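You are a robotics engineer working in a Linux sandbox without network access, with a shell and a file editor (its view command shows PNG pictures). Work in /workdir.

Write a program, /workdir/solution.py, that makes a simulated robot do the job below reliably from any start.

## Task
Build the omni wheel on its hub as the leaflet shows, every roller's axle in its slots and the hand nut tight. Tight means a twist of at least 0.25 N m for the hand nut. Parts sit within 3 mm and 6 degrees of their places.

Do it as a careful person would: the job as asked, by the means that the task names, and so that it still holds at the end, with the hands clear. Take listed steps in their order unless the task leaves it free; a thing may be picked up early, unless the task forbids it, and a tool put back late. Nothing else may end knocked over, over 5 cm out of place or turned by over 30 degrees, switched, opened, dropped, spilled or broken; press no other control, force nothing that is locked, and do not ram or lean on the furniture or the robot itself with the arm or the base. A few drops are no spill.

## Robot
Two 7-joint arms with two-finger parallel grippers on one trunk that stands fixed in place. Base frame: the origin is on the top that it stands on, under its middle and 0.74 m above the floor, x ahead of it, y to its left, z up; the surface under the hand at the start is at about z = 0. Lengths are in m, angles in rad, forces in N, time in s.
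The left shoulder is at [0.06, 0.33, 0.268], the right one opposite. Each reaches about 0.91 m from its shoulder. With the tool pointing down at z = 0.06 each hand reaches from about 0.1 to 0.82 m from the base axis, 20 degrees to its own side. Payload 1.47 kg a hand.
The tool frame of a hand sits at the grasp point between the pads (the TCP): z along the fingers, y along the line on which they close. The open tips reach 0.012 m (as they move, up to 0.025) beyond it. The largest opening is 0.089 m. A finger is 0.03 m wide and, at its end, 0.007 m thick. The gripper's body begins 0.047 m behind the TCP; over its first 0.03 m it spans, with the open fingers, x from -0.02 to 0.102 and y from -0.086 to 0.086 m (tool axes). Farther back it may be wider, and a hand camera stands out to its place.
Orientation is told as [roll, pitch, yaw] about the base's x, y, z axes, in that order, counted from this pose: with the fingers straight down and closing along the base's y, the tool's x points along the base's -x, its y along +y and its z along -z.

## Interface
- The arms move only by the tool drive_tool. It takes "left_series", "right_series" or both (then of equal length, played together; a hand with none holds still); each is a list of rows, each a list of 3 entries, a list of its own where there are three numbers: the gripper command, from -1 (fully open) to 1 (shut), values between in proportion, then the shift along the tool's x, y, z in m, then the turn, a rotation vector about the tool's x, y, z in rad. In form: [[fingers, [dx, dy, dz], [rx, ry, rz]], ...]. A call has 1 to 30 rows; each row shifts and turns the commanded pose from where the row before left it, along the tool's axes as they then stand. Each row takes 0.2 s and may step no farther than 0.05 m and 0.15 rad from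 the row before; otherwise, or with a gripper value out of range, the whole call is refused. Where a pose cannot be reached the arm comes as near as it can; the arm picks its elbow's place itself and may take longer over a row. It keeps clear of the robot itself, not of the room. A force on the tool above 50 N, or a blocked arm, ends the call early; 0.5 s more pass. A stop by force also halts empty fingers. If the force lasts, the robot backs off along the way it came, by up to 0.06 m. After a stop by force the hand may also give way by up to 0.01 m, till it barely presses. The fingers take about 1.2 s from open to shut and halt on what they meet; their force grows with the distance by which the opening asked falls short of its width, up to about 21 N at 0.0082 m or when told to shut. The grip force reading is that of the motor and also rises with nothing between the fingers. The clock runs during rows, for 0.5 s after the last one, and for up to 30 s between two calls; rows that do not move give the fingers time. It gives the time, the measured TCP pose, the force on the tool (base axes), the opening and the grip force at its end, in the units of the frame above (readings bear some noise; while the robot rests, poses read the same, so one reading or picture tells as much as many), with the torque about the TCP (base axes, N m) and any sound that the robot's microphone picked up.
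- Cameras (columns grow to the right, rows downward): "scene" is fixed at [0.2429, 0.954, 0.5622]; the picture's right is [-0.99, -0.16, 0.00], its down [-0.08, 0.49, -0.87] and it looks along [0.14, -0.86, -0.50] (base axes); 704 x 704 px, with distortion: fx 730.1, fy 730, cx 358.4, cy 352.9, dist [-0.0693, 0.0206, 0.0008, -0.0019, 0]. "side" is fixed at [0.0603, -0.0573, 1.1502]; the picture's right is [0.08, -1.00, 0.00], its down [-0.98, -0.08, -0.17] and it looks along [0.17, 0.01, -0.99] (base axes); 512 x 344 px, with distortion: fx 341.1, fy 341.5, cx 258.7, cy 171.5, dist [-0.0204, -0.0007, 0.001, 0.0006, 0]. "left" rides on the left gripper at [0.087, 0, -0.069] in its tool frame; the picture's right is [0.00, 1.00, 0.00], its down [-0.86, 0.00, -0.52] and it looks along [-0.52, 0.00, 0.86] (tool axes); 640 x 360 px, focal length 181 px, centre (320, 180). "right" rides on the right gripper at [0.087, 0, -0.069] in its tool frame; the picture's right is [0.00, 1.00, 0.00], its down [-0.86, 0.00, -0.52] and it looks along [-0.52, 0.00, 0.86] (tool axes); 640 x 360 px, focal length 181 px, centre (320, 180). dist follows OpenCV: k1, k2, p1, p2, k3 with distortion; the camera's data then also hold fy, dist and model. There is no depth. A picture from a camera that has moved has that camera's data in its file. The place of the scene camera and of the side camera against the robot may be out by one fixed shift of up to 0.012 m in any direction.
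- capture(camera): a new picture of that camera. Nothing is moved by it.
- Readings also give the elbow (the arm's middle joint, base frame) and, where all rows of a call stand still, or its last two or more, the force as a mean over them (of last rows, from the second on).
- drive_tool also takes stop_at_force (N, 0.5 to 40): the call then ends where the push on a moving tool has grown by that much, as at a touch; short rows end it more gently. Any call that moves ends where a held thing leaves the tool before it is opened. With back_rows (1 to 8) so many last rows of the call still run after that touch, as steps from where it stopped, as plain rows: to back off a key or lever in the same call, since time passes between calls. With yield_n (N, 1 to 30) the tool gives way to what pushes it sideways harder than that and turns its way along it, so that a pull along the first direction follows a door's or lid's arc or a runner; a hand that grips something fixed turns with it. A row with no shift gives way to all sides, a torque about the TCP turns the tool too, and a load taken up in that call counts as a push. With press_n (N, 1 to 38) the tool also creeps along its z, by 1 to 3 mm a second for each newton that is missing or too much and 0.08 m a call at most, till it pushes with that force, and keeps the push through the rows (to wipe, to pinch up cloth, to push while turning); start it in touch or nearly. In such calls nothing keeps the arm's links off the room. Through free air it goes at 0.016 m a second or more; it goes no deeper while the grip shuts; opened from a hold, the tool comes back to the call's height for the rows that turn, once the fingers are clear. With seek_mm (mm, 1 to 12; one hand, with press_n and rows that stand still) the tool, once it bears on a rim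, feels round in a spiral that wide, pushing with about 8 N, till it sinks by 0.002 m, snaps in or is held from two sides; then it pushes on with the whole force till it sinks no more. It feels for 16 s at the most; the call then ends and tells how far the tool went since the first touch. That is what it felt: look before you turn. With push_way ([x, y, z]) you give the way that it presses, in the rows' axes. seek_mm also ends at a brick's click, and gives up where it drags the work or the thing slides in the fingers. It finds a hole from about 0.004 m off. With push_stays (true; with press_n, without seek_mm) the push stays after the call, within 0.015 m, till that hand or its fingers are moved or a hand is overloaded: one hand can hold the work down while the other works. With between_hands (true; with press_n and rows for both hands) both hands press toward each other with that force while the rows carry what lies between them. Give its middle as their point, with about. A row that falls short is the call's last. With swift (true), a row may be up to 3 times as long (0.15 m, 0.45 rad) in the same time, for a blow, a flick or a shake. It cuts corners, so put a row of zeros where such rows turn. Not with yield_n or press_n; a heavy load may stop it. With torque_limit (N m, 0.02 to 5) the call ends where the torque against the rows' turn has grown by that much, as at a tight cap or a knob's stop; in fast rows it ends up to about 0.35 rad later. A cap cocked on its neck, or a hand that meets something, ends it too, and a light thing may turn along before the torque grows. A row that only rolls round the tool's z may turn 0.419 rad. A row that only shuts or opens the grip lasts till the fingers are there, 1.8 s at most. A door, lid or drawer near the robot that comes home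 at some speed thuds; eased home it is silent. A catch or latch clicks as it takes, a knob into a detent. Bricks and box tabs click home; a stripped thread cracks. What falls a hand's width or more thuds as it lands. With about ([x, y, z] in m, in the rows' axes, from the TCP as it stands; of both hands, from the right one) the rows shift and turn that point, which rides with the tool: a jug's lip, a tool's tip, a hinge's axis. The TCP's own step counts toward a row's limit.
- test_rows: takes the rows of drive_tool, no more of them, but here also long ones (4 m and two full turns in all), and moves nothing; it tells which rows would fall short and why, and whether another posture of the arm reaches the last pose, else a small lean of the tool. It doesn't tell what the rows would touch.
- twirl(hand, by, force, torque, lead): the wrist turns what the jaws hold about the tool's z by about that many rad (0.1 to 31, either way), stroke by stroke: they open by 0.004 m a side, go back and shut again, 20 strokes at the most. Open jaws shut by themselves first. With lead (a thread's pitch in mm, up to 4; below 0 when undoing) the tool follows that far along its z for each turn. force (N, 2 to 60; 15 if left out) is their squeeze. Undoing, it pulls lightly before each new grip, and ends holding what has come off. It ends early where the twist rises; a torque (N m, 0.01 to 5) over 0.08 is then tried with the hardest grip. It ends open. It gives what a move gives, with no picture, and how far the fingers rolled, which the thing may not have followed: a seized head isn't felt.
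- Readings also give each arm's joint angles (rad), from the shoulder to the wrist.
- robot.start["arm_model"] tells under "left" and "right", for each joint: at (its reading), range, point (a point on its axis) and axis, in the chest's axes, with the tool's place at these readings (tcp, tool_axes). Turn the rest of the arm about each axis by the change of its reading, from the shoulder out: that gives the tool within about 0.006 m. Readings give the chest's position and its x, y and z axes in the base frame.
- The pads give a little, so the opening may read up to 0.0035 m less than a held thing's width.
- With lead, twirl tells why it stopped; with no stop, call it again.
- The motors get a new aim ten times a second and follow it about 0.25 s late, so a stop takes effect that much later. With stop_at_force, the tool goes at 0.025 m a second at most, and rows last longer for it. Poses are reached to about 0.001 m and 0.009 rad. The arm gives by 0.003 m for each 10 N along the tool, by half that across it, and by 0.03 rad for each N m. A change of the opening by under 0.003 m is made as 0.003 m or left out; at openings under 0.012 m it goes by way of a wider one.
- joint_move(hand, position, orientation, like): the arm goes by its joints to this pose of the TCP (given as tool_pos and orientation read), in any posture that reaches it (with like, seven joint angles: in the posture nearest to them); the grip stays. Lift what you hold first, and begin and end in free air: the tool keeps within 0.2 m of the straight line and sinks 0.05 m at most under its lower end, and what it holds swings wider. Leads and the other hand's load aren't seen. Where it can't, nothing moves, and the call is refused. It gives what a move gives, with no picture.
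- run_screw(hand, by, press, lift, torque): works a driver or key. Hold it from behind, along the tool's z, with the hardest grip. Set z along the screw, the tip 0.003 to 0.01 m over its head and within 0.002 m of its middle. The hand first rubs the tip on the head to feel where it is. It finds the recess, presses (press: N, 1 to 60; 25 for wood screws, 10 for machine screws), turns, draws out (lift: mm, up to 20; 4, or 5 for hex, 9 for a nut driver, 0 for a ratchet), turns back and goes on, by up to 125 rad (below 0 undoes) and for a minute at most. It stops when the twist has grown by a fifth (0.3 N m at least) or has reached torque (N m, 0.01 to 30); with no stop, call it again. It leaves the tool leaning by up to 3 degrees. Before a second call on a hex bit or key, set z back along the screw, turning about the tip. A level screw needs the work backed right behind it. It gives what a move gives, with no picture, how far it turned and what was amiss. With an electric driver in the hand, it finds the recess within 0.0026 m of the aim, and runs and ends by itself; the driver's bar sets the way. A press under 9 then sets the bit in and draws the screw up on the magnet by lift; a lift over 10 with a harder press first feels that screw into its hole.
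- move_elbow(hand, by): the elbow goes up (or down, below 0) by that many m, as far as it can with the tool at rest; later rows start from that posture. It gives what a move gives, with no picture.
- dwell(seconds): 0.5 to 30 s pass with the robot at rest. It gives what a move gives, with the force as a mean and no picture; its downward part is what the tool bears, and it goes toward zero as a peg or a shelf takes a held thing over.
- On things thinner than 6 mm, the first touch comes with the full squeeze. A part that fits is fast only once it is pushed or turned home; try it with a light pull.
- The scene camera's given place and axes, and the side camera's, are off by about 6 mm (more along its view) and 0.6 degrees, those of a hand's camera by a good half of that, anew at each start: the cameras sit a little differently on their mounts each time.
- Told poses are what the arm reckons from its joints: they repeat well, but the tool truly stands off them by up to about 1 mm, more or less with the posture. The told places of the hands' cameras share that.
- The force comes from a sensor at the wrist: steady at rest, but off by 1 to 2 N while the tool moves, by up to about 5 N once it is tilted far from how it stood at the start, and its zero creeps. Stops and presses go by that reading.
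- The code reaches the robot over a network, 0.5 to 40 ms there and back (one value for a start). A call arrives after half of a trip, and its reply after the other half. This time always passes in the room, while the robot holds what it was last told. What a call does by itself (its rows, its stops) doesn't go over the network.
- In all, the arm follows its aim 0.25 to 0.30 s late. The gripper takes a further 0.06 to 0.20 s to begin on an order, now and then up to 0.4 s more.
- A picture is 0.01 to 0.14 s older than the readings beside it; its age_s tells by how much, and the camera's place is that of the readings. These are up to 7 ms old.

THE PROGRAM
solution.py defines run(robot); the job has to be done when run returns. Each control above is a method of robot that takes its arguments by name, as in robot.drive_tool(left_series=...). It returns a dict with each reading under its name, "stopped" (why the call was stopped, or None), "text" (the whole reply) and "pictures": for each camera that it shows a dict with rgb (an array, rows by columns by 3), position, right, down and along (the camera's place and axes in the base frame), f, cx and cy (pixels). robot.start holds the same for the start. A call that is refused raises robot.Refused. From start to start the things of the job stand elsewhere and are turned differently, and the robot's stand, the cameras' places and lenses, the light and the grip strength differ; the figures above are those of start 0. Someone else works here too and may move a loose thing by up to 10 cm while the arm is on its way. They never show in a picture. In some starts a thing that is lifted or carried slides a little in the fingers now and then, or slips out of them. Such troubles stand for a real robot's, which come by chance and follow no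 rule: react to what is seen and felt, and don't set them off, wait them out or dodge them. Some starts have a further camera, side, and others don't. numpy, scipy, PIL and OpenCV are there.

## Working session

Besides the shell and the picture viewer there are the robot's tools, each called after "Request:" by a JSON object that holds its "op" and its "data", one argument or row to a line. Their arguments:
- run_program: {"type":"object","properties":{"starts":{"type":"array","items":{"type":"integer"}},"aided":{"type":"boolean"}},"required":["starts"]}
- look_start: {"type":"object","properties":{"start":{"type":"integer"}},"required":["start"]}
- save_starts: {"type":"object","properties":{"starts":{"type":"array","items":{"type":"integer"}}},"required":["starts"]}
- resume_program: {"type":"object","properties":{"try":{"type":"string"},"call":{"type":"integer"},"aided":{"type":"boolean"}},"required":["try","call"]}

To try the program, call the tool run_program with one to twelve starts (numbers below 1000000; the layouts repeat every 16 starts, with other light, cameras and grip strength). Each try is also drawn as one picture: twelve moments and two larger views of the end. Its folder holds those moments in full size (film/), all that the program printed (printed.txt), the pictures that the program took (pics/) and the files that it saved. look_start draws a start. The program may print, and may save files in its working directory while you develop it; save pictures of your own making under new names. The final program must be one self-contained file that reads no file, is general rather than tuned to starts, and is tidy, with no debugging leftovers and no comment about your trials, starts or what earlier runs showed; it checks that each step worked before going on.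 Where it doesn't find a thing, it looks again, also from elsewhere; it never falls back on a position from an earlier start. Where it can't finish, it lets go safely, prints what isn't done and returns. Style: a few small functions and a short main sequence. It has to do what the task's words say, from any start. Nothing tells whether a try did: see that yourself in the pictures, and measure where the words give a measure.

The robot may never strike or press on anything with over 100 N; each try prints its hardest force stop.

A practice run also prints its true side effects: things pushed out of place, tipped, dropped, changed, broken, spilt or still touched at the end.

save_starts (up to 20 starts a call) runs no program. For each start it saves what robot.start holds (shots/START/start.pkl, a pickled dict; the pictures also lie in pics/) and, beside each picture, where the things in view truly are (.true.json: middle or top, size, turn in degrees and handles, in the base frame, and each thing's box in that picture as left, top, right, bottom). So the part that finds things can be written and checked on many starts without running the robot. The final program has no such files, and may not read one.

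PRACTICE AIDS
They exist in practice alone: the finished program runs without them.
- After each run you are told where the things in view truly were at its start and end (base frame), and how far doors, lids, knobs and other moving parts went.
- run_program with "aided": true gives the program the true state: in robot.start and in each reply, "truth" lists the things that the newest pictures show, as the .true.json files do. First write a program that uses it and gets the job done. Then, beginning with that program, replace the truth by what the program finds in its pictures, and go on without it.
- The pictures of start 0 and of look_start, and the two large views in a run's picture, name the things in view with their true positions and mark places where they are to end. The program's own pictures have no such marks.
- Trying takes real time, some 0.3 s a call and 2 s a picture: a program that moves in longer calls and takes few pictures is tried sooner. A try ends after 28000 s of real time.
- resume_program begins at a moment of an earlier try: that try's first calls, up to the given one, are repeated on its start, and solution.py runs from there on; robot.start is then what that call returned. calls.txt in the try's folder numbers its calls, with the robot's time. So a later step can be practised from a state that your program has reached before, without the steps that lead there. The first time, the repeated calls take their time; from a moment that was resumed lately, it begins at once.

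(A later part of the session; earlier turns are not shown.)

View /workdir/v/a.png

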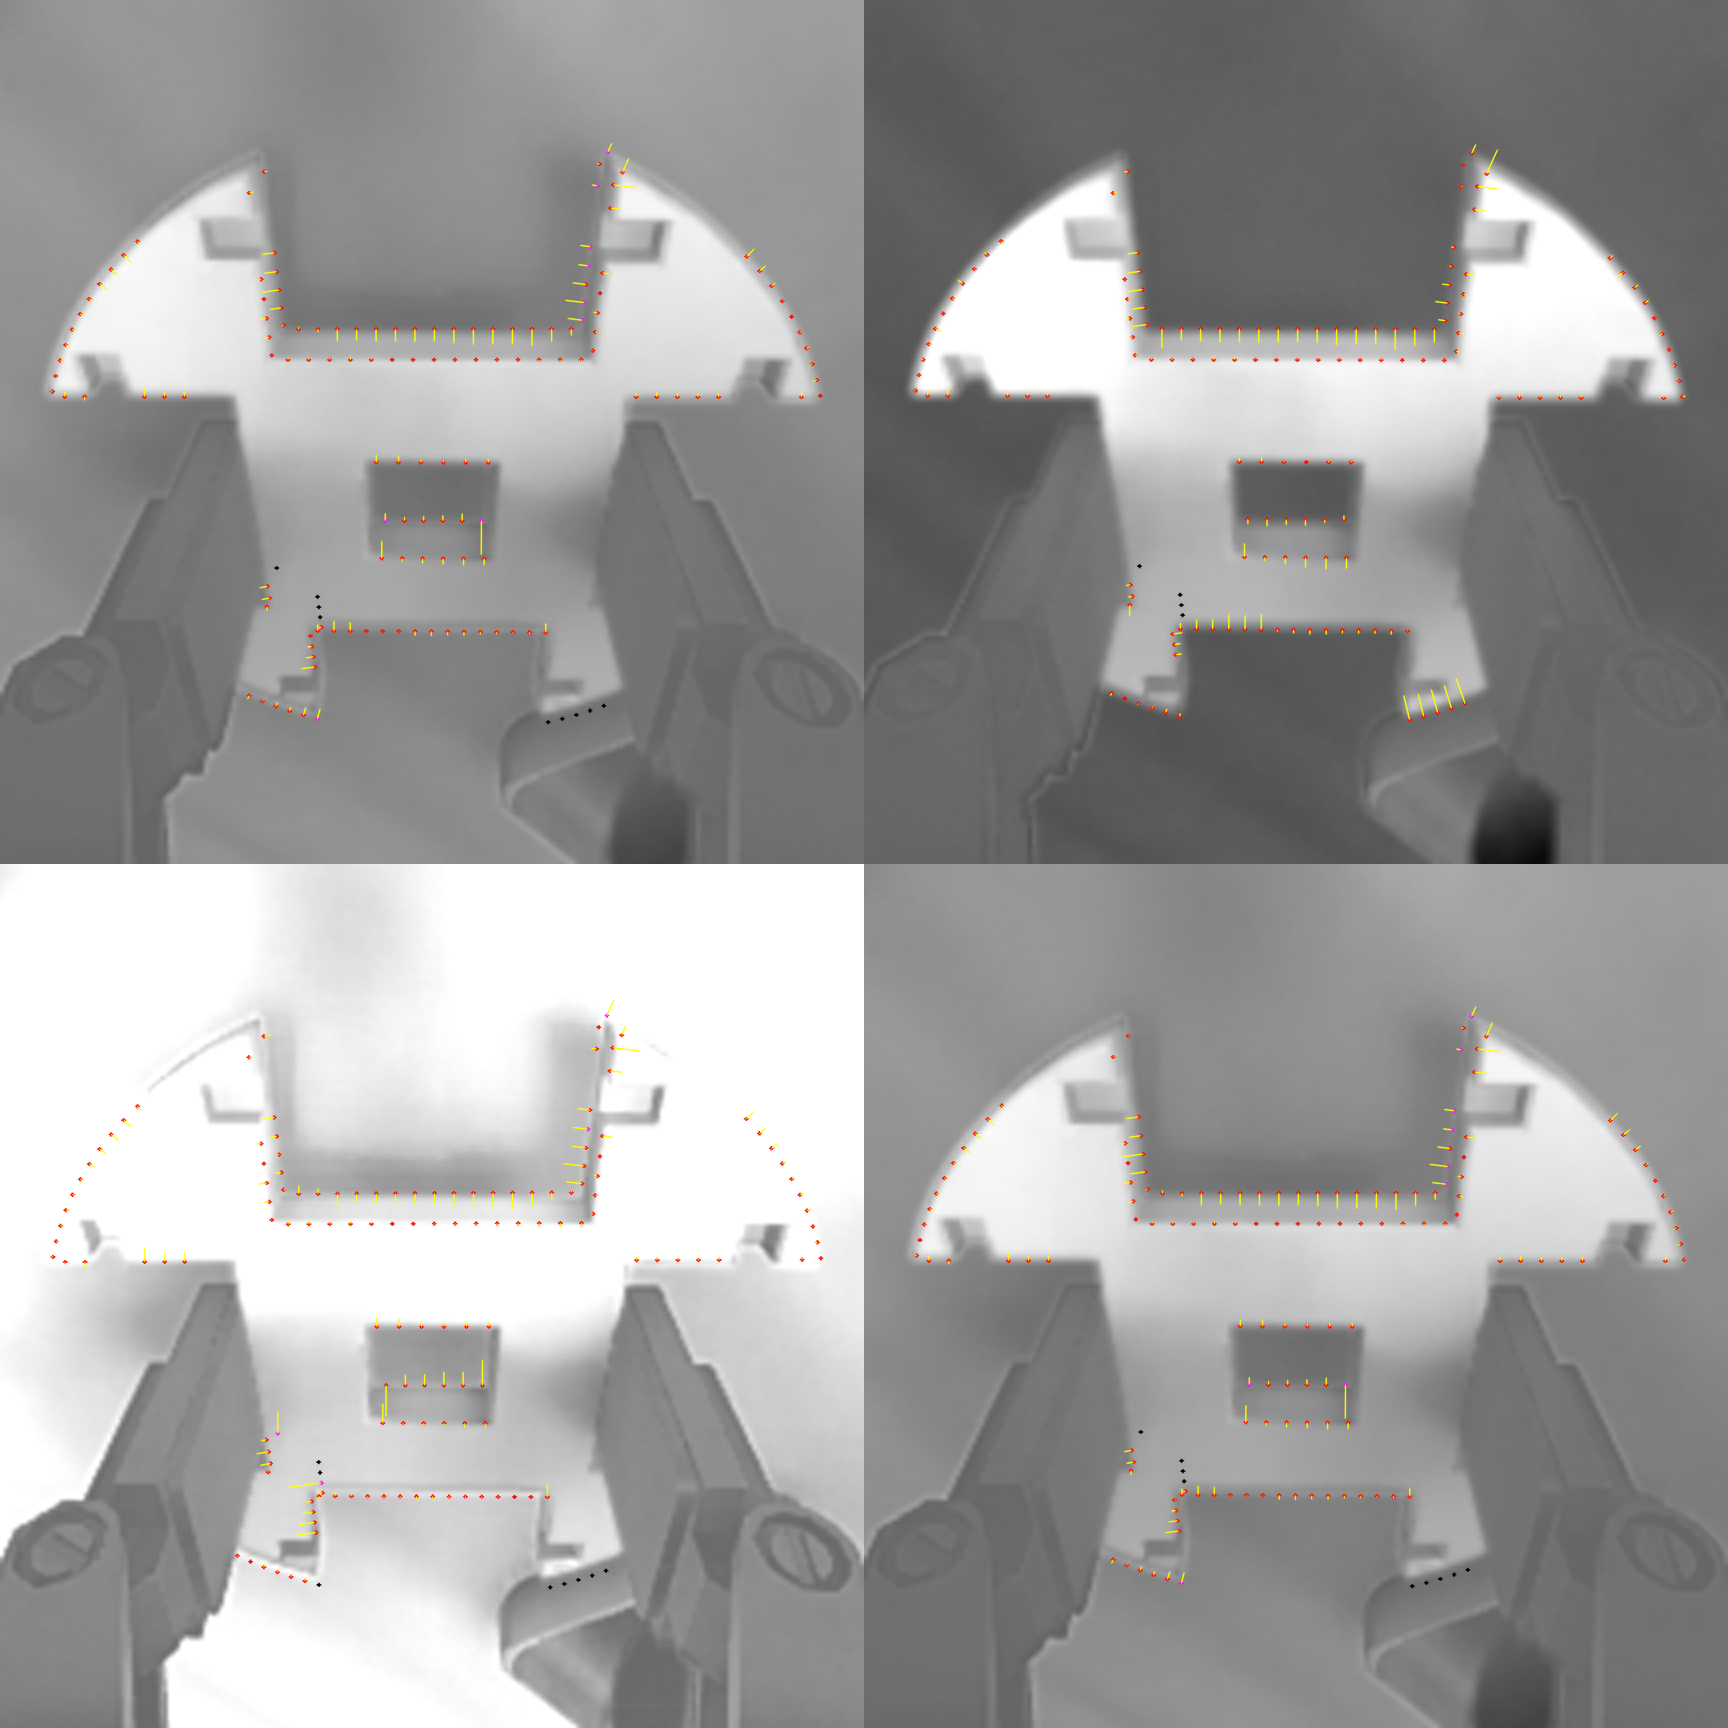

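```bash
cd /workdir; cat dev/head.py dev/shapes.py
```

```text
"""Builds the omni wheel: spider, four rollers, double spider, four rollers, top spider, washer, hand nut."""
from dataclasses import dataclass
from itertools import product

import cv2
import numpy as np
from numpy import pi
from numpy.linalg import inv, norm
from scipy.spatial.transform import Rotation

UP = np.array([0.0, 0.0, 1.0])
DOWN = np.diag([-1.0, 1.0, -1.0, 1.0])
CRUISE = 0.16


class Mishap(Exception):
    """A step did not work; it can be tried again."""


class Unfinished(Exception):
    """The job cannot be carried on."""


# ---------------------------------------------------------------- poses

def pose(position, rotation=np.eye(3)):
    T = np.eye(4)
    T[:3, :3], T[:3, 3] = rotation, position
    return T


def turn(vector):
    return Rotation.from_rotvec(vector).as_matrix()


def shift(x=0.0, y=0.0, z=0.0):
    return pose([x, y, z])


def spin(x=0.0, y=0.0, z=0.0):
    return pose([0, 0, 0], turn([x, y, z]))


def flat(x, y, z=0.0, yaw=0.0):
    return shift(x, y, z) @ spin(z=yaw)


def twist(v):
    return pose(v[:3], turn(v[3:]))


def untwist(T):
    return np.r_[T[:3, 3], Rotation.from_matrix(T[:3, :3]).as_rotvec()]


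def carry(T, points):
    return np.asarray(points) @ T[:3, :3].T + T[:3, 3]


def heading(T):
    return np.arctan2(T[1, 0], T[0, 0])


def wrap(angle, period=2 * pi):
    return (angle + period / 2) % period - period / 2


def apart(A, B):
    return norm(A[:2, 3] - B[:2, 3])


# ---------------------------------------------------------------- what the things look like

def arc(radius, start=0.0, end=2 * pi, n=73):
    a = np.linspace(start, end, n)
    return np.c_[radius * np.cos(a), radius * np.sin(a)]


def box(x, y):
    return np.array([(x, -y), (x, y), (-x, y), (-x, -y), (x, -y)])


def cross_plate(phase):
    """A spider's plate: a disc with four windows."""
    corner = np.arcsin(0.02265 / 0.0606)
    quarter = np.vstack([(0.029, -0.02265), (0.029, 0.02265), arc(0.0606, corner, pi / 2 - corner, 16)])
    ring = np.vstack([quarter @ turn([0, 0, phase + k * pi / 2])[:2, :2].T for k in range(4)])
    return np.vstack([ring, ring[:1]])


def resample(chain, n):
    along = np.r_[0, np.cumsum(norm(np.diff(chain[:, :2], axis=0), axis=1))]
    at = lambda s: np.array([np.interp(s, along, column) for column in chain.T]).T
    s = (np.arange(n) + 0.5) * along[-1] / n
    ahead = (at(s + along[-1] * 1e-4) - at(s - along[-1] * 1e-4))[:, :2]
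    return at(s), ahead / norm(ahead, axis=1)[:, None]


def rim(chain, z, wall, n):
    """Edge samples (place, outward normal, wall height) of a face that lies left of the chain."""
    xy, ahead = resample(chain, n)
    return np.c_[xy, np.full(n, z), ahead[:, 1], -ahead[:, 0], np.zeros(n), np.full(n, wall)]


def spider_rim(phase, z, wall):
    E = rim(cross_plate(phase), z, wall, 200)
    return E[abs(norm(E[:, :2], axis=1) - 0.0523) > 0.0035]


def slab(chain, z, step=0.004):
    """Points all over a level face."""
    size = abs(chain).max()
    grid = np.mgrid[-size:size:step, -size:size:step].reshape(2, -1).T
    inside = [cv2.pointPolygonTest(chain.astype(np.float32), tuple(p), False) > 0 for p in grid]
    xy = np.vstack([grid[inside], resample(chain, int(8 * size / step) + 8)[0]])
    return np.c_[xy, np.full(len(xy), z)]


def girth(s):
    return np.sqrt(0.0616 ** 2 - s ** 2) - 0.0471


def lathe(stations, radii, n):
    return np.vstack([np.c_[np.full(n, s), arc(r, n=n)] for s, r in zip(stations, radii)])


@dataclass(eq=False)
class Kind:
    name: str
    colour: tuple          # bounds of log brightness, red over green and green over blue, against the table
    tint: tuple            # the mix of red, green and blue in which it stands out; None for bare metal
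    footprint: np.ndarray
    level: float           # the footprint's height
    period: float          # the turn after which it looks the same
    rim: np.ndarray
    solid: np.ndarray


def grey(darkest, lightest):
    return (darkest, -0.30, -0.42), (lightest, -0.05, -0.10)


BORE = box(0.0104, 0.0104)[::-1]
STATIONS = np.linspace(-0.021, 0.021, 11)
BARREL = lathe(STATIONS, girth(STATIONS), 61)
LOBES = arc(1.0) * (0.0182 + 0.0013 * np.cos(np.linspace(0, 12 * pi, 73)))[:, None]
FORKS = [slab(box(0.002, 0.007), 0.026) + (x, y, 0) for x in (-0.068, -0.0165, 0.0165, 0.068)
         for y in (-0.0855, -0.0285, 0.0285, 0.0855)]
SHEET = np.array([(0.193 * k, y, 0.265 * k) for k in np.linspace(0, 1, 34) for y in np.linspace(-0.215, 0.215, 44)])

HUB = Kind('hub', grey(-2, -0.18), (-1, 0, 0), box(0.055, 0.055), 0.008, pi / 2,
           np.vstack([rim(box(0.055, 0.055), 0.0078, 0.0078, 140), rim(arc(0.025)[::-1], 0.0362, 0.0, 50)]),
           np.vstack([slab(box(0.055, 0.055), 0.008), slab(arc(0.03), 0.036), slab(box(0.01, 0.01), 0.084),
                      slab(arc(0.005), 0.103)]))
LOWER = Kind('lower spider', ((-2, -2, -2), (2, -0.3, -0.45)), (-0.4, 0, 0.7), cross_plate(0), 0.007, pi / 2,
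             np.vstack([spider_rim(0, 0.009, 0.009), rim(BORE, 0.009, 0.009, 24)]), slab(cross_plate(0), 0.009))
DOUBLE = Kind('double spider', grey(0.1, 2), (0, 0, 0.6), cross_plate(pi / 4), 0.026, pi / 2,
              np.vstack([spider_rim(pi / 4, 0.026, 0.009), rim(BORE, 0.026, 0.026, 24)]),
              np.vstack([slab(cross_plate(pi / 4), 0.026), slab(cross_plate(0), 0.004)]))
TOP = Kind('top spider', ((-2, 0.22, 0.08), (2, 2, 1.2)), (1, 0, -0.7), cross_plate(pi / 4), 0.004, pi / 2,
           np.vstack([spider_rim(pi / 4, 0.004, 0.004), rim(BORE, 0.015, 0.015, 24)]),
           np.vstack([slab(cross_plate(pi / 4), 0.004), slab(arc(0.0213), 0.015)]))
ROLLER = Kind('roller', grey(-3, -0.5), (-1, 0, 0),
              np.vstack([np.c_[STATIONS, -girth(STATIONS)], np.c_[-STATIONS, girth(STATIONS)]]), 0.016, pi, None,
              np.vstack([lathe(STATIONS, girth(STATIONS), 17), lathe([-0.029, 0.029], [0.0025] * 2, 5)]))
WASHER = Kind('washer', ((-0.7, -0.3, -0.5), (2, -0.04, 0.15)), None, arc(0.018), 0.007, 0.0,
              np.vstack([rim(arc(0.018), 0.009, 0.009, 48), rim(arc(0.0057)[::-1], 0.009, 0.009, 12)]),
              slab(arc(0.018), 0.009))
NUT = Kind('hand nut', ((-2, 0.25, -0.5), (2, 2, 0.12)), (1.5, -1.5, 0), arc(0.0182), 0.012, pi / 3,
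           rim(LOBES, 0.018, 0.018, 60), slab(LOBES, 0.018))
RACK = Kind('rack', grey(-0.5, 0.4), (-1, 0, 1), box(0.0785, 0.116), 0.004, pi,
            rim(box(0.0785, 0.116), 0.004, 0.004, 160), np.vstack([slab(box(0.0785, 0.116), 0.004, 0.006), *FORKS]))
BALL = Kind('ball', ((-2, -1, 0.9), (2, 0.1, 5)), None, arc(0.033), 0.037, 0.0, None,
            np.vstack([slab(arc(0.036), 0.07), slab(arc(0.072), 0.02)]))
LEAFLET = Kind('leaflet', grey(0.0, 2), None, box(0.006, 0.21) + (0.006, 0), 0.005, 2 * pi, None, SHEET)
WOOD = (-0.9, -0.09, -0.15), (0.6, 0.12, 0.2)


@dataclass(eq=False)
class Thing:
    kind: Kind
    T: np.ndarray
    held: np.ndarray = None    # its pose in the tool's frame

    def points(self):
        return carry(self.T, self.kind.solid)


def nearest_turn(kind, T, like):
    """Of the frames that stand for the same pose of a symmetric thing, the one nearest to another."""
    if kind is ROLLER:
        x = T[:3, 0] * np.sign(T[:3, 0] @ like[:3, 0])
        y = np.cross(like[:3, 2], x)
        return pose(T[:3, 3], np.c_[x, y / norm(y), np.cross(x, y / norm(y))])
    yaw = heading(inv(T) @ like)
    return T @ spin(z=yaw - wrap(yaw, kind.period) if kind.period else yaw)


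def tip_reach(width):
    """How far the finger tips stand beyond the TCP at this opening."""
    return np.interp(width, [0, 0.015, 0.029, 0.04, 0.057, 0.07, 0.0888],
                     [0.0244, 0.025, 0.0248, 0.0242, 0.0218, 0.0187, 0.0122])


def hand_boxes(width):
    """One half of the hand as boxes (x, x, y, y, z, z) in the tool frame."""
    y, z = width / 2, tip_reach(width)
    return np.array([(-0.015, 0.015, y, y + 0.0072, z - 0.02, z),
                     (-0.015, 0.015, y, y + 0.0125, z - 0.04, z - 0.012),
                     (-0.015, 0.015, y - 0.002, y + 0.019, z - 0.06, z - 0.035),
                     (-0.015, 0.015, y - 0.002, y + 0.031, z - 0.075, z - 0.053),
                     (-0.015, 0.015, 0.0, y + 0.044, -0.08, z - 0.066),
                     (-0.022, 0.022, 0.0, 0.055, -0.1, -0.046),
                     (0.0, 0.104, 0.0, 0.022, -0.1, -0.047)])
```

```bash
cd /workdir; cat dev/vision.py dev/motion.py
```

```text
# ---------------------------------------------------------------- seeing

TABLE = np.mgrid[0:0.52:0.01, -0.6:0.6:0.01, 0:1].reshape(3, 1, -1).transpose(1, 2, 0)


class View:
    """A picture of a hand's camera, with its colours taken against those of the table."""

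    def __init__(self, picture, arm):
        self.arm = arm
        self.raw, self.tool, self.width = picture['rgb'], arm.T, arm.width  #dbg
        self.told = pose(picture['position'], np.array([picture[k] for k in ('right', 'down', 'along')]).T)
        self.f, self.centre = picture['f'], np.array([picture['cx'], picture['cy']]) - 0.5
        rgb = cv2.GaussianBlur(picture['rgb'].astype(np.float32), (0, 0), 0.6) + 4
        self.free = np.pad(np.ones(np.subtract(rgb.shape[:2], 6), np.float32), 3)
        for b, side in product(hand_boxes(arm.width)[:-1], (1, -1)):
            self.hide(carry(arm.T, list(product(b[:2], side * b[2:4], b[4:]))))
        uv = self.project(TABLE)
        self.rgb = rgb / np.median(sample(rgb, uv)[sample(self.free, uv) > 0.99], axis=0)
        log = np.log(self.rgb)
        self.tones = np.dstack([log.mean(axis=2), log[..., 0] - log[..., 1], log[..., 1] - log[..., 2]])

    @property
    def T(self):
        return self.told @ self.arm.mount

    def project(self, points):
        q = carry(inv(self.T), points)
        return np.where(q[..., 2:] > 1e-3, q[..., :2] / np.maximum(q[..., 2:], 1e-3) * self.f + self.centre, -1e3)

    def hide(self, points):
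        """Takes what lies behind these points out of the picture."""
        uv = self.project(points[carry(inv(self.T), points)[:, 2] > 0.005])
        if len(uv) > 2:
            hull = cv2.convexHull(np.round(uv).astype(np.int32))
            cv2.fillConvexPoly(self.free, hull, 0)
            cv2.polylines(self.free, [hull], True, 0, 4)

    def shows(self, colour):
        low, high = np.float32(colour)
        within = np.minimum(self.tones - low, high - self.tones) / np.float32([0.15, 0.08, 0.1])
        return np.clip(within.min(axis=2) + 0.5, 0, 1)


def sample(image, uv, mode=cv2.INTER_LINEAR):
    return cv2.remap(image, uv.astype(np.float32), None, mode)


def worth(view, points):
    """How much a view tells about these places: near, steep views tell most."""
    ray = view.T[:3, 3] - points
    return sample(view.free, view.project(points)) * ray[..., 2] ** 4 / norm(ray, axis=2) ** 6


def from_above(views, colours, grid):
    """For each colour, the share of the views that show it at the grid's points."""
    shares, total = 0.0, 0.01
    for view in views:
        uv, weight = view.project(grid), worth(view, grid)
        shares = shares + weight * np.array([sample(view.shows(colour), uv) for colour in colours])
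        total = total + weight
    return np.float32(shares / total)


def match(kind, yaw, own, wood, step):
    """For each cell, how well the footprint there is filled with the kind's colour and set off from the table."""
    n = int(norm(kind.footprint, axis=1).max() / step) + 8
    corners = kind.footprint @ turn([0, 0, yaw])[:2, :2].T / step + n
    inside = cv2.fillPoly(np.zeros((2 * n + 1,) * 2, np.uint8), [np.int32(corners[:, ::-1] * 16)], 1, shift=4)
    band = abs(cv2.distanceTransform(1 - inside, cv2.DIST_L2, 5) - 3.1) < 2
    mean = lambda image, area: cv2.filter2D(image, -1, np.float32(area / area.sum()), borderType=cv2.BORDER_CONSTANT)
    return mean(own, inside) - mean(own - 0.15 * wood, band)


def candidates(kind, views, known=(), centre=(0.33, 0.0), half=(0.34, 0.7), step=0.002):
    """Scores and poses, best first, at which the kind may lie, off the known things."""
    corner = np.subtract(centre, half)
    x, y = np.mgrid[0:2 * half[0]:step, 0:2 * half[1]:step] + corner[:, None, None]
    own, wood = from_above(views, (kind.colour, WOOD), np.dstack([x, y, np.full_like(x, kind.level)]))
    yaws = np.arange(-0.2, 0.2, 0.02) if kind is LEAFLET else np.arange(0, kind.period or 0.1, pi / 24)
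    scores = [match(kind, yaw, own, wood, step) for yaw in yaws]
    best, which = np.max(scores, axis=0), np.argmax(scores, axis=0)
    for thing in known:
        cells = np.int32((thing.points()[:, :2] - corner) / step)
        cv2.fillConvexPoly(best, cv2.convexHull(cells[:, ::-1].copy()), 0)
    peaks = np.argwhere((best >= cv2.dilate(best, np.ones((11, 11)))) & (best > 0.28))
    found = [(best[i, j], flat(x[i, j], y[i, j], 0.0145 * (kind is ROLLER), yaws[which[i, j]])) for i, j in peaks]
    return sorted(found, key=lambda pair: -pair[0])


def outline(kind, T, view):
    """Points of the thing that make edges in the picture, and the edges' outward normals there."""
    if kind is ROLLER:
        P = carry(T, BARREL)
        uv = view.project(P)
        hull = cv2.convexHull(uv.astype(np.float32), returnPoints=False)[:, 0]
        if len(hull) < 3:
            return P[:1], np.array([[1.0, 0.0]])
        points, ahead = resample(np.c_[uv, P][np.r_[hull, hull[0]]], 80)
        return points[:, 2:], ahead[:, ::-1] * (1, -1)
    P, N = carry(T, kind.rim[:, :3]), kind.rim[:, 3:6] @ T[:3, :3].T
    foot = P - kind.rim[:, 6:] * T[:3, 2]
    uv = view.project(P)
    ahead = view.project(P + 1e-4 * np.cross(T[:3, 2], N)) - uv
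    n = ahead[:, ::-1] * (-1, 1) / np.maximum(norm(ahead, axis=1), 1e-9)[:, None]
    wall = np.sum((view.project(foot) - uv) * n, axis=1)
    distinct = (wall < 0.7) | (wall > 3)
    return np.vstack([P[distinct], foot[wall > 3]]), np.vstack([n[distinct], n[wall > 3]])


def measure(kind, T, view, span):
    """How many pixels the nearest edge lies outside each point of the outline, and how clear that edge is."""
    P, n = outline(kind, T, view)
    uv = view.project(P)
    steps = np.arange(-span - 0.75, span + 0.76, 0.25)
    across = uv[:, None] + steps[:, None] * n[:, None]
    profile = sample(view.rgb, across, cv2.INTER_CUBIC)
    change = profile[:, :-4] - profile[:, 4:]
    slope = change @ kind.tint if kind.tint else 0.6 * norm(change, axis=2)
    peaks = slope[:, 1:-1] * (slope[:, 1:-1] >= np.maximum(slope[:, :-2], slope[:, 2:]))
    k = np.argmax(peaks * np.exp(-0.5 * (steps[3:-3] / span) ** 2), axis=1)
    rows = np.arange(len(k))
    a, b, c = (slope[rows, k + j] for j in range(3))
    offset = steps[3:-3][k] + 0.125 * (a - c) / np.minimum(a - 2 * b + c, -1e-6)
    seen = sample(view.free, uv[None])[0] > 0.99
    return P[seen], n[seen], offset[seen], np.clip(peaks[rows, k] / 0.06 - 0.25, 0, 1)[seen]


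def fit(kind, T, views, slack, spans=(5, 3, 2, 1.5, 1.5), mount_slack=(1e-9,) * 6):
    """Lays the outline on the pictures' edges. Gives the pose and the share of the outline that has an edge.

    With a mount_slack, the place of the camera on its hand is corrected as well."""
    prior, moved = np.diag(1 / np.square(np.r_[slack, mount_slack] + 1e-9)), np.zeros(12)
    for span in spans:
        rows = []
        for view in views:
            P, n, offset, clarity = measure(kind, T, view, span)
            q = carry(inv(view.T), P)
            g = view.f / q[:, 2:] * np.c_[n, -np.sum(n * q[:, :2], axis=1) / q[:, 2]]
            h = g @ view.T[:3, :3].T @ T[:3, :3]
            rows.append(np.c_[offset, clarity, h, np.cross(carry(inv(T), P), h), -g, -np.cross(q, g)])
        rows, step = np.vstack(rows), np.zeros(12)
        if len(rows) < 12:
            return T, 0.0
        offset, clarity, J = rows[:, 0], rows[:, 1], rows[:, 2:]
        for _ in range(6):
            weighted = J.T * 4 * clarity / (1 + ((offset - J @ step) / (0.3 * span)) ** 2)
            step = np.linalg.solve(weighted @ J + prior, weighted @ offset - prior @ moved)
        moved += step
        T = T @ twist(step[:6])
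        views[0].arm.mount = views[0].arm.mount @ twist(step[6:])
    return T, np.mean(clarity * (abs(offset - J @ step) < 0.8))


def refine(kind, T, views):
    """Fits a thing that lies about at T in the views that show it best."""
    views = sorted(views, key=lambda view: -worth(view, T[None, None, :3, 3])[0, 0])[:4]
    slack = (0.006, 0.006, 0.005, 0, 0.15, 0.3) if kind is ROLLER else (0.006, 0.006, 0.001, 0.01, 0.01, 0.3)
    return max((fit(kind, T @ spin(z=yaw), views, slack) for yaw in {0, kind.period / 2}), key=lambda pair: pair[1])


def find(kind, views, known=(), count=1, **region):
    """The clearest things of this kind, as many as count at the most."""
    rated, things = [], []
    for score, T in candidates(kind, views, known, **region)[:count + 4]:
        T, share = (T, 1.0) if kind in (LEAFLET, BALL) else refine(kind, T, views)
        rated.append((score * share, Thing(kind, T)))
    for rating, thing in sorted(rated, key=lambda pair: -pair[0]):
        if rating > 0.27 and all(apart(thing.T, other.T) > 0.02 for other in things):
            things.append(thing)
    note('find', kind.name, [(round(float(r), 2), mm(t.T)) for r, t in sorted(rated, key=lambda pair: -pair[0])[:count + 1]])  #dbg
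    return things[:count]


# ---------------------------------------------------------------- moving

def lean_and_yaw(T):
    """Splits a tool pose into its lean from the vertical (a rotation vector) and its yaw."""
    axis = np.cross(UP, -T[:3, 2])
    lean = axis * np.arccos(np.clip(-T[2, 2], -1, 1)) / max(norm(axis), 1e-9)
    R = turn(-lean) @ T[:3, :3]
    return lean, np.arctan2(-R[1, 0], -R[0, 0])


def raised(T, height):
    """The pose drawn back along the tool until it is at least this high."""
    return T @ shift(z=min(0.0, (height - T[2, 3]) / T[2, 2]))


def line(start, goal, step=0.04):
    d = goal[:3, 3] - start[:3, 3]
    r = Rotation.from_matrix(goal[:3, :3] @ start[:3, :3].T).as_rotvec()
    n = int(max(norm(d) / step, norm(r) / 0.14)) + 1
    return [pose(start[:3, 3] + d * k / n, turn(r * k / n) @ start[:3, :3]) for k in range(1, n + 1)]


class Arm:
    def __init__(self, robot, side):
        self.robot, self.side = robot, side
        self.sign = 1 if side == 'left' else -1
        self.base = np.array([0.06, 0.33 * self.sign])
        self.home = flat(0.28, 0.58 * self.sign, 0.28, 2.6 * self.sign) @ DOWN
        self.mount, self.grip, self.verdicts = np.eye(4), -1.0, {}
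        self.read(robot.start)
        self.aim = self.T

    def read(self, reply):
        get = lambda name: reply[f'{self.side}_{name}']
        self.T = pose(get('tool_pos'), Rotation.from_euler('xyz', get('orientation')).as_matrix()) @ DOWN
        self.width, self.joints = get('grip_width'), get('joint angles')
        self.reply = reply  #dbg
        return reply

    def look(self):
        return View(self.robot.capture(camera=self.side)['pictures'][self.side], self)

    def polar(self, T, wrist=pi):
        """Distance and bearing from the arm's base, height, wrist angle and lean."""
        d = T[:2, 3] - self.base
        lean, yaw = lean_and_yaw(T)
        bearing = np.arctan2(d[1], d[0])
        return np.r_[norm(d), bearing, T[2, 3], wrist + wrap(self.sign * (yaw - bearing) - wrist), lean]

    def unpolar(self, q):
        xy = self.base + q[0] * np.array([np.cos(q[1]), np.sin(q[1])])
        return pose([*xy, q[2]], turn(q[4:]) @ turn([0, 0, q[1] + self.sign * q[3]])) @ DOWN

    def route(self, goal, height=CRUISE):
        """Up to the given height, round the arm's base within the wrist's range, and down to the goal."""
        first, last = raised(self.aim, height), raised(goal, height)
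        a, b = self.polar(first, self.joints[6] + pi), self.polar(last)
        d = b - a
        length = np.hypot(norm(d[[0, 2]]), max(a[0], b[0]) * d[1])
        n = int(max(length / 0.04, (abs(d[1] + self.sign * d[3]) + norm(d[4:])) / 0.14)) + 1
        return line(self.aim, first) + [self.unpolar(a + d * k / n) for k in range(1, n + 1)] + line(last, goal)

    def series(self, path, grip):
        steps = [untwist(inv(A) @ B).tolist() for A, B in zip([self.aim] + path, path)]
        return {self.side + '_series': [[grip, step[:3], step[3:]] for step in steps]}

    def reaches(self, goal, opening):
        key = tuple(np.round(np.r_[goal[:3, 3] / 0.01, goal[:3, 0] / 0.1, goal[:3, 2] / 0.1]))
        if key not in self.verdicts:
            path = self.route(goal)
            reply = self.robot.test_rows(**self.series(path[::-1][::len(path) // 8 + 1][::-1], command(opening)))
            self.verdicts[key] = 'fall short' not in reply['text']
            note('test', self.side, mm(goal), self.polar(goal).round(2), reply['text'][:200])  #dbg
        return self.verdicts[key]

    def drive(self, path, **options):
        """Follows the path; tells why it was stopped, if it was."""
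        for i in range(0, len(path), 30):
            reply = self.read(self.robot.drive_tool(**self.series(path[i:i + 30], self.grip), **options))
            self.aim = self.T if reply['stopped'] else path[i:i + 30][-1]
            if reply['stopped']:
                note('stopped', reply['stopped'], mm(self.T), reply[self.side + '_force'], self.width)  #dbg
                return reply['stopped']

    def follow(self, path):
        stopped = self.drive(path)
        if stopped:
            raise Mishap(stopped)

    def move(self, goal, step=0.04):
        self.follow(line(self.aim, goal, step))

    def feel(self, goal, force):
        """Goes straight to the goal, or to a touch; tells how much of the way is left."""
        self.drive(line(self.aim, goal, 0.003), stop_at_force=force)
        return self.T[2, 3] - goal[2, 3]

    def settle(self, goal, within=0.0003):
        """Approaches the goal afresh till the arm's play leaves the tool right over it."""
        for _ in range(8):
            self.follow(line(self.aim, shift(0.002, 0.002, 0.003) @ goal) + [goal])
            error = (self.T - goal)[:3, 3]
            if norm(error[:2]) < within:
                break
            self.aim = shift(*0.3 * error) @ goal
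        note('settle', _, error * 1000)  #dbg

    def jaws(self, opening):
        self.grip = command(opening)
        self.drive([self.aim])


def command(opening):
    return float(np.clip(1 - 2 * opening / 0.0888, -1, 1))
```

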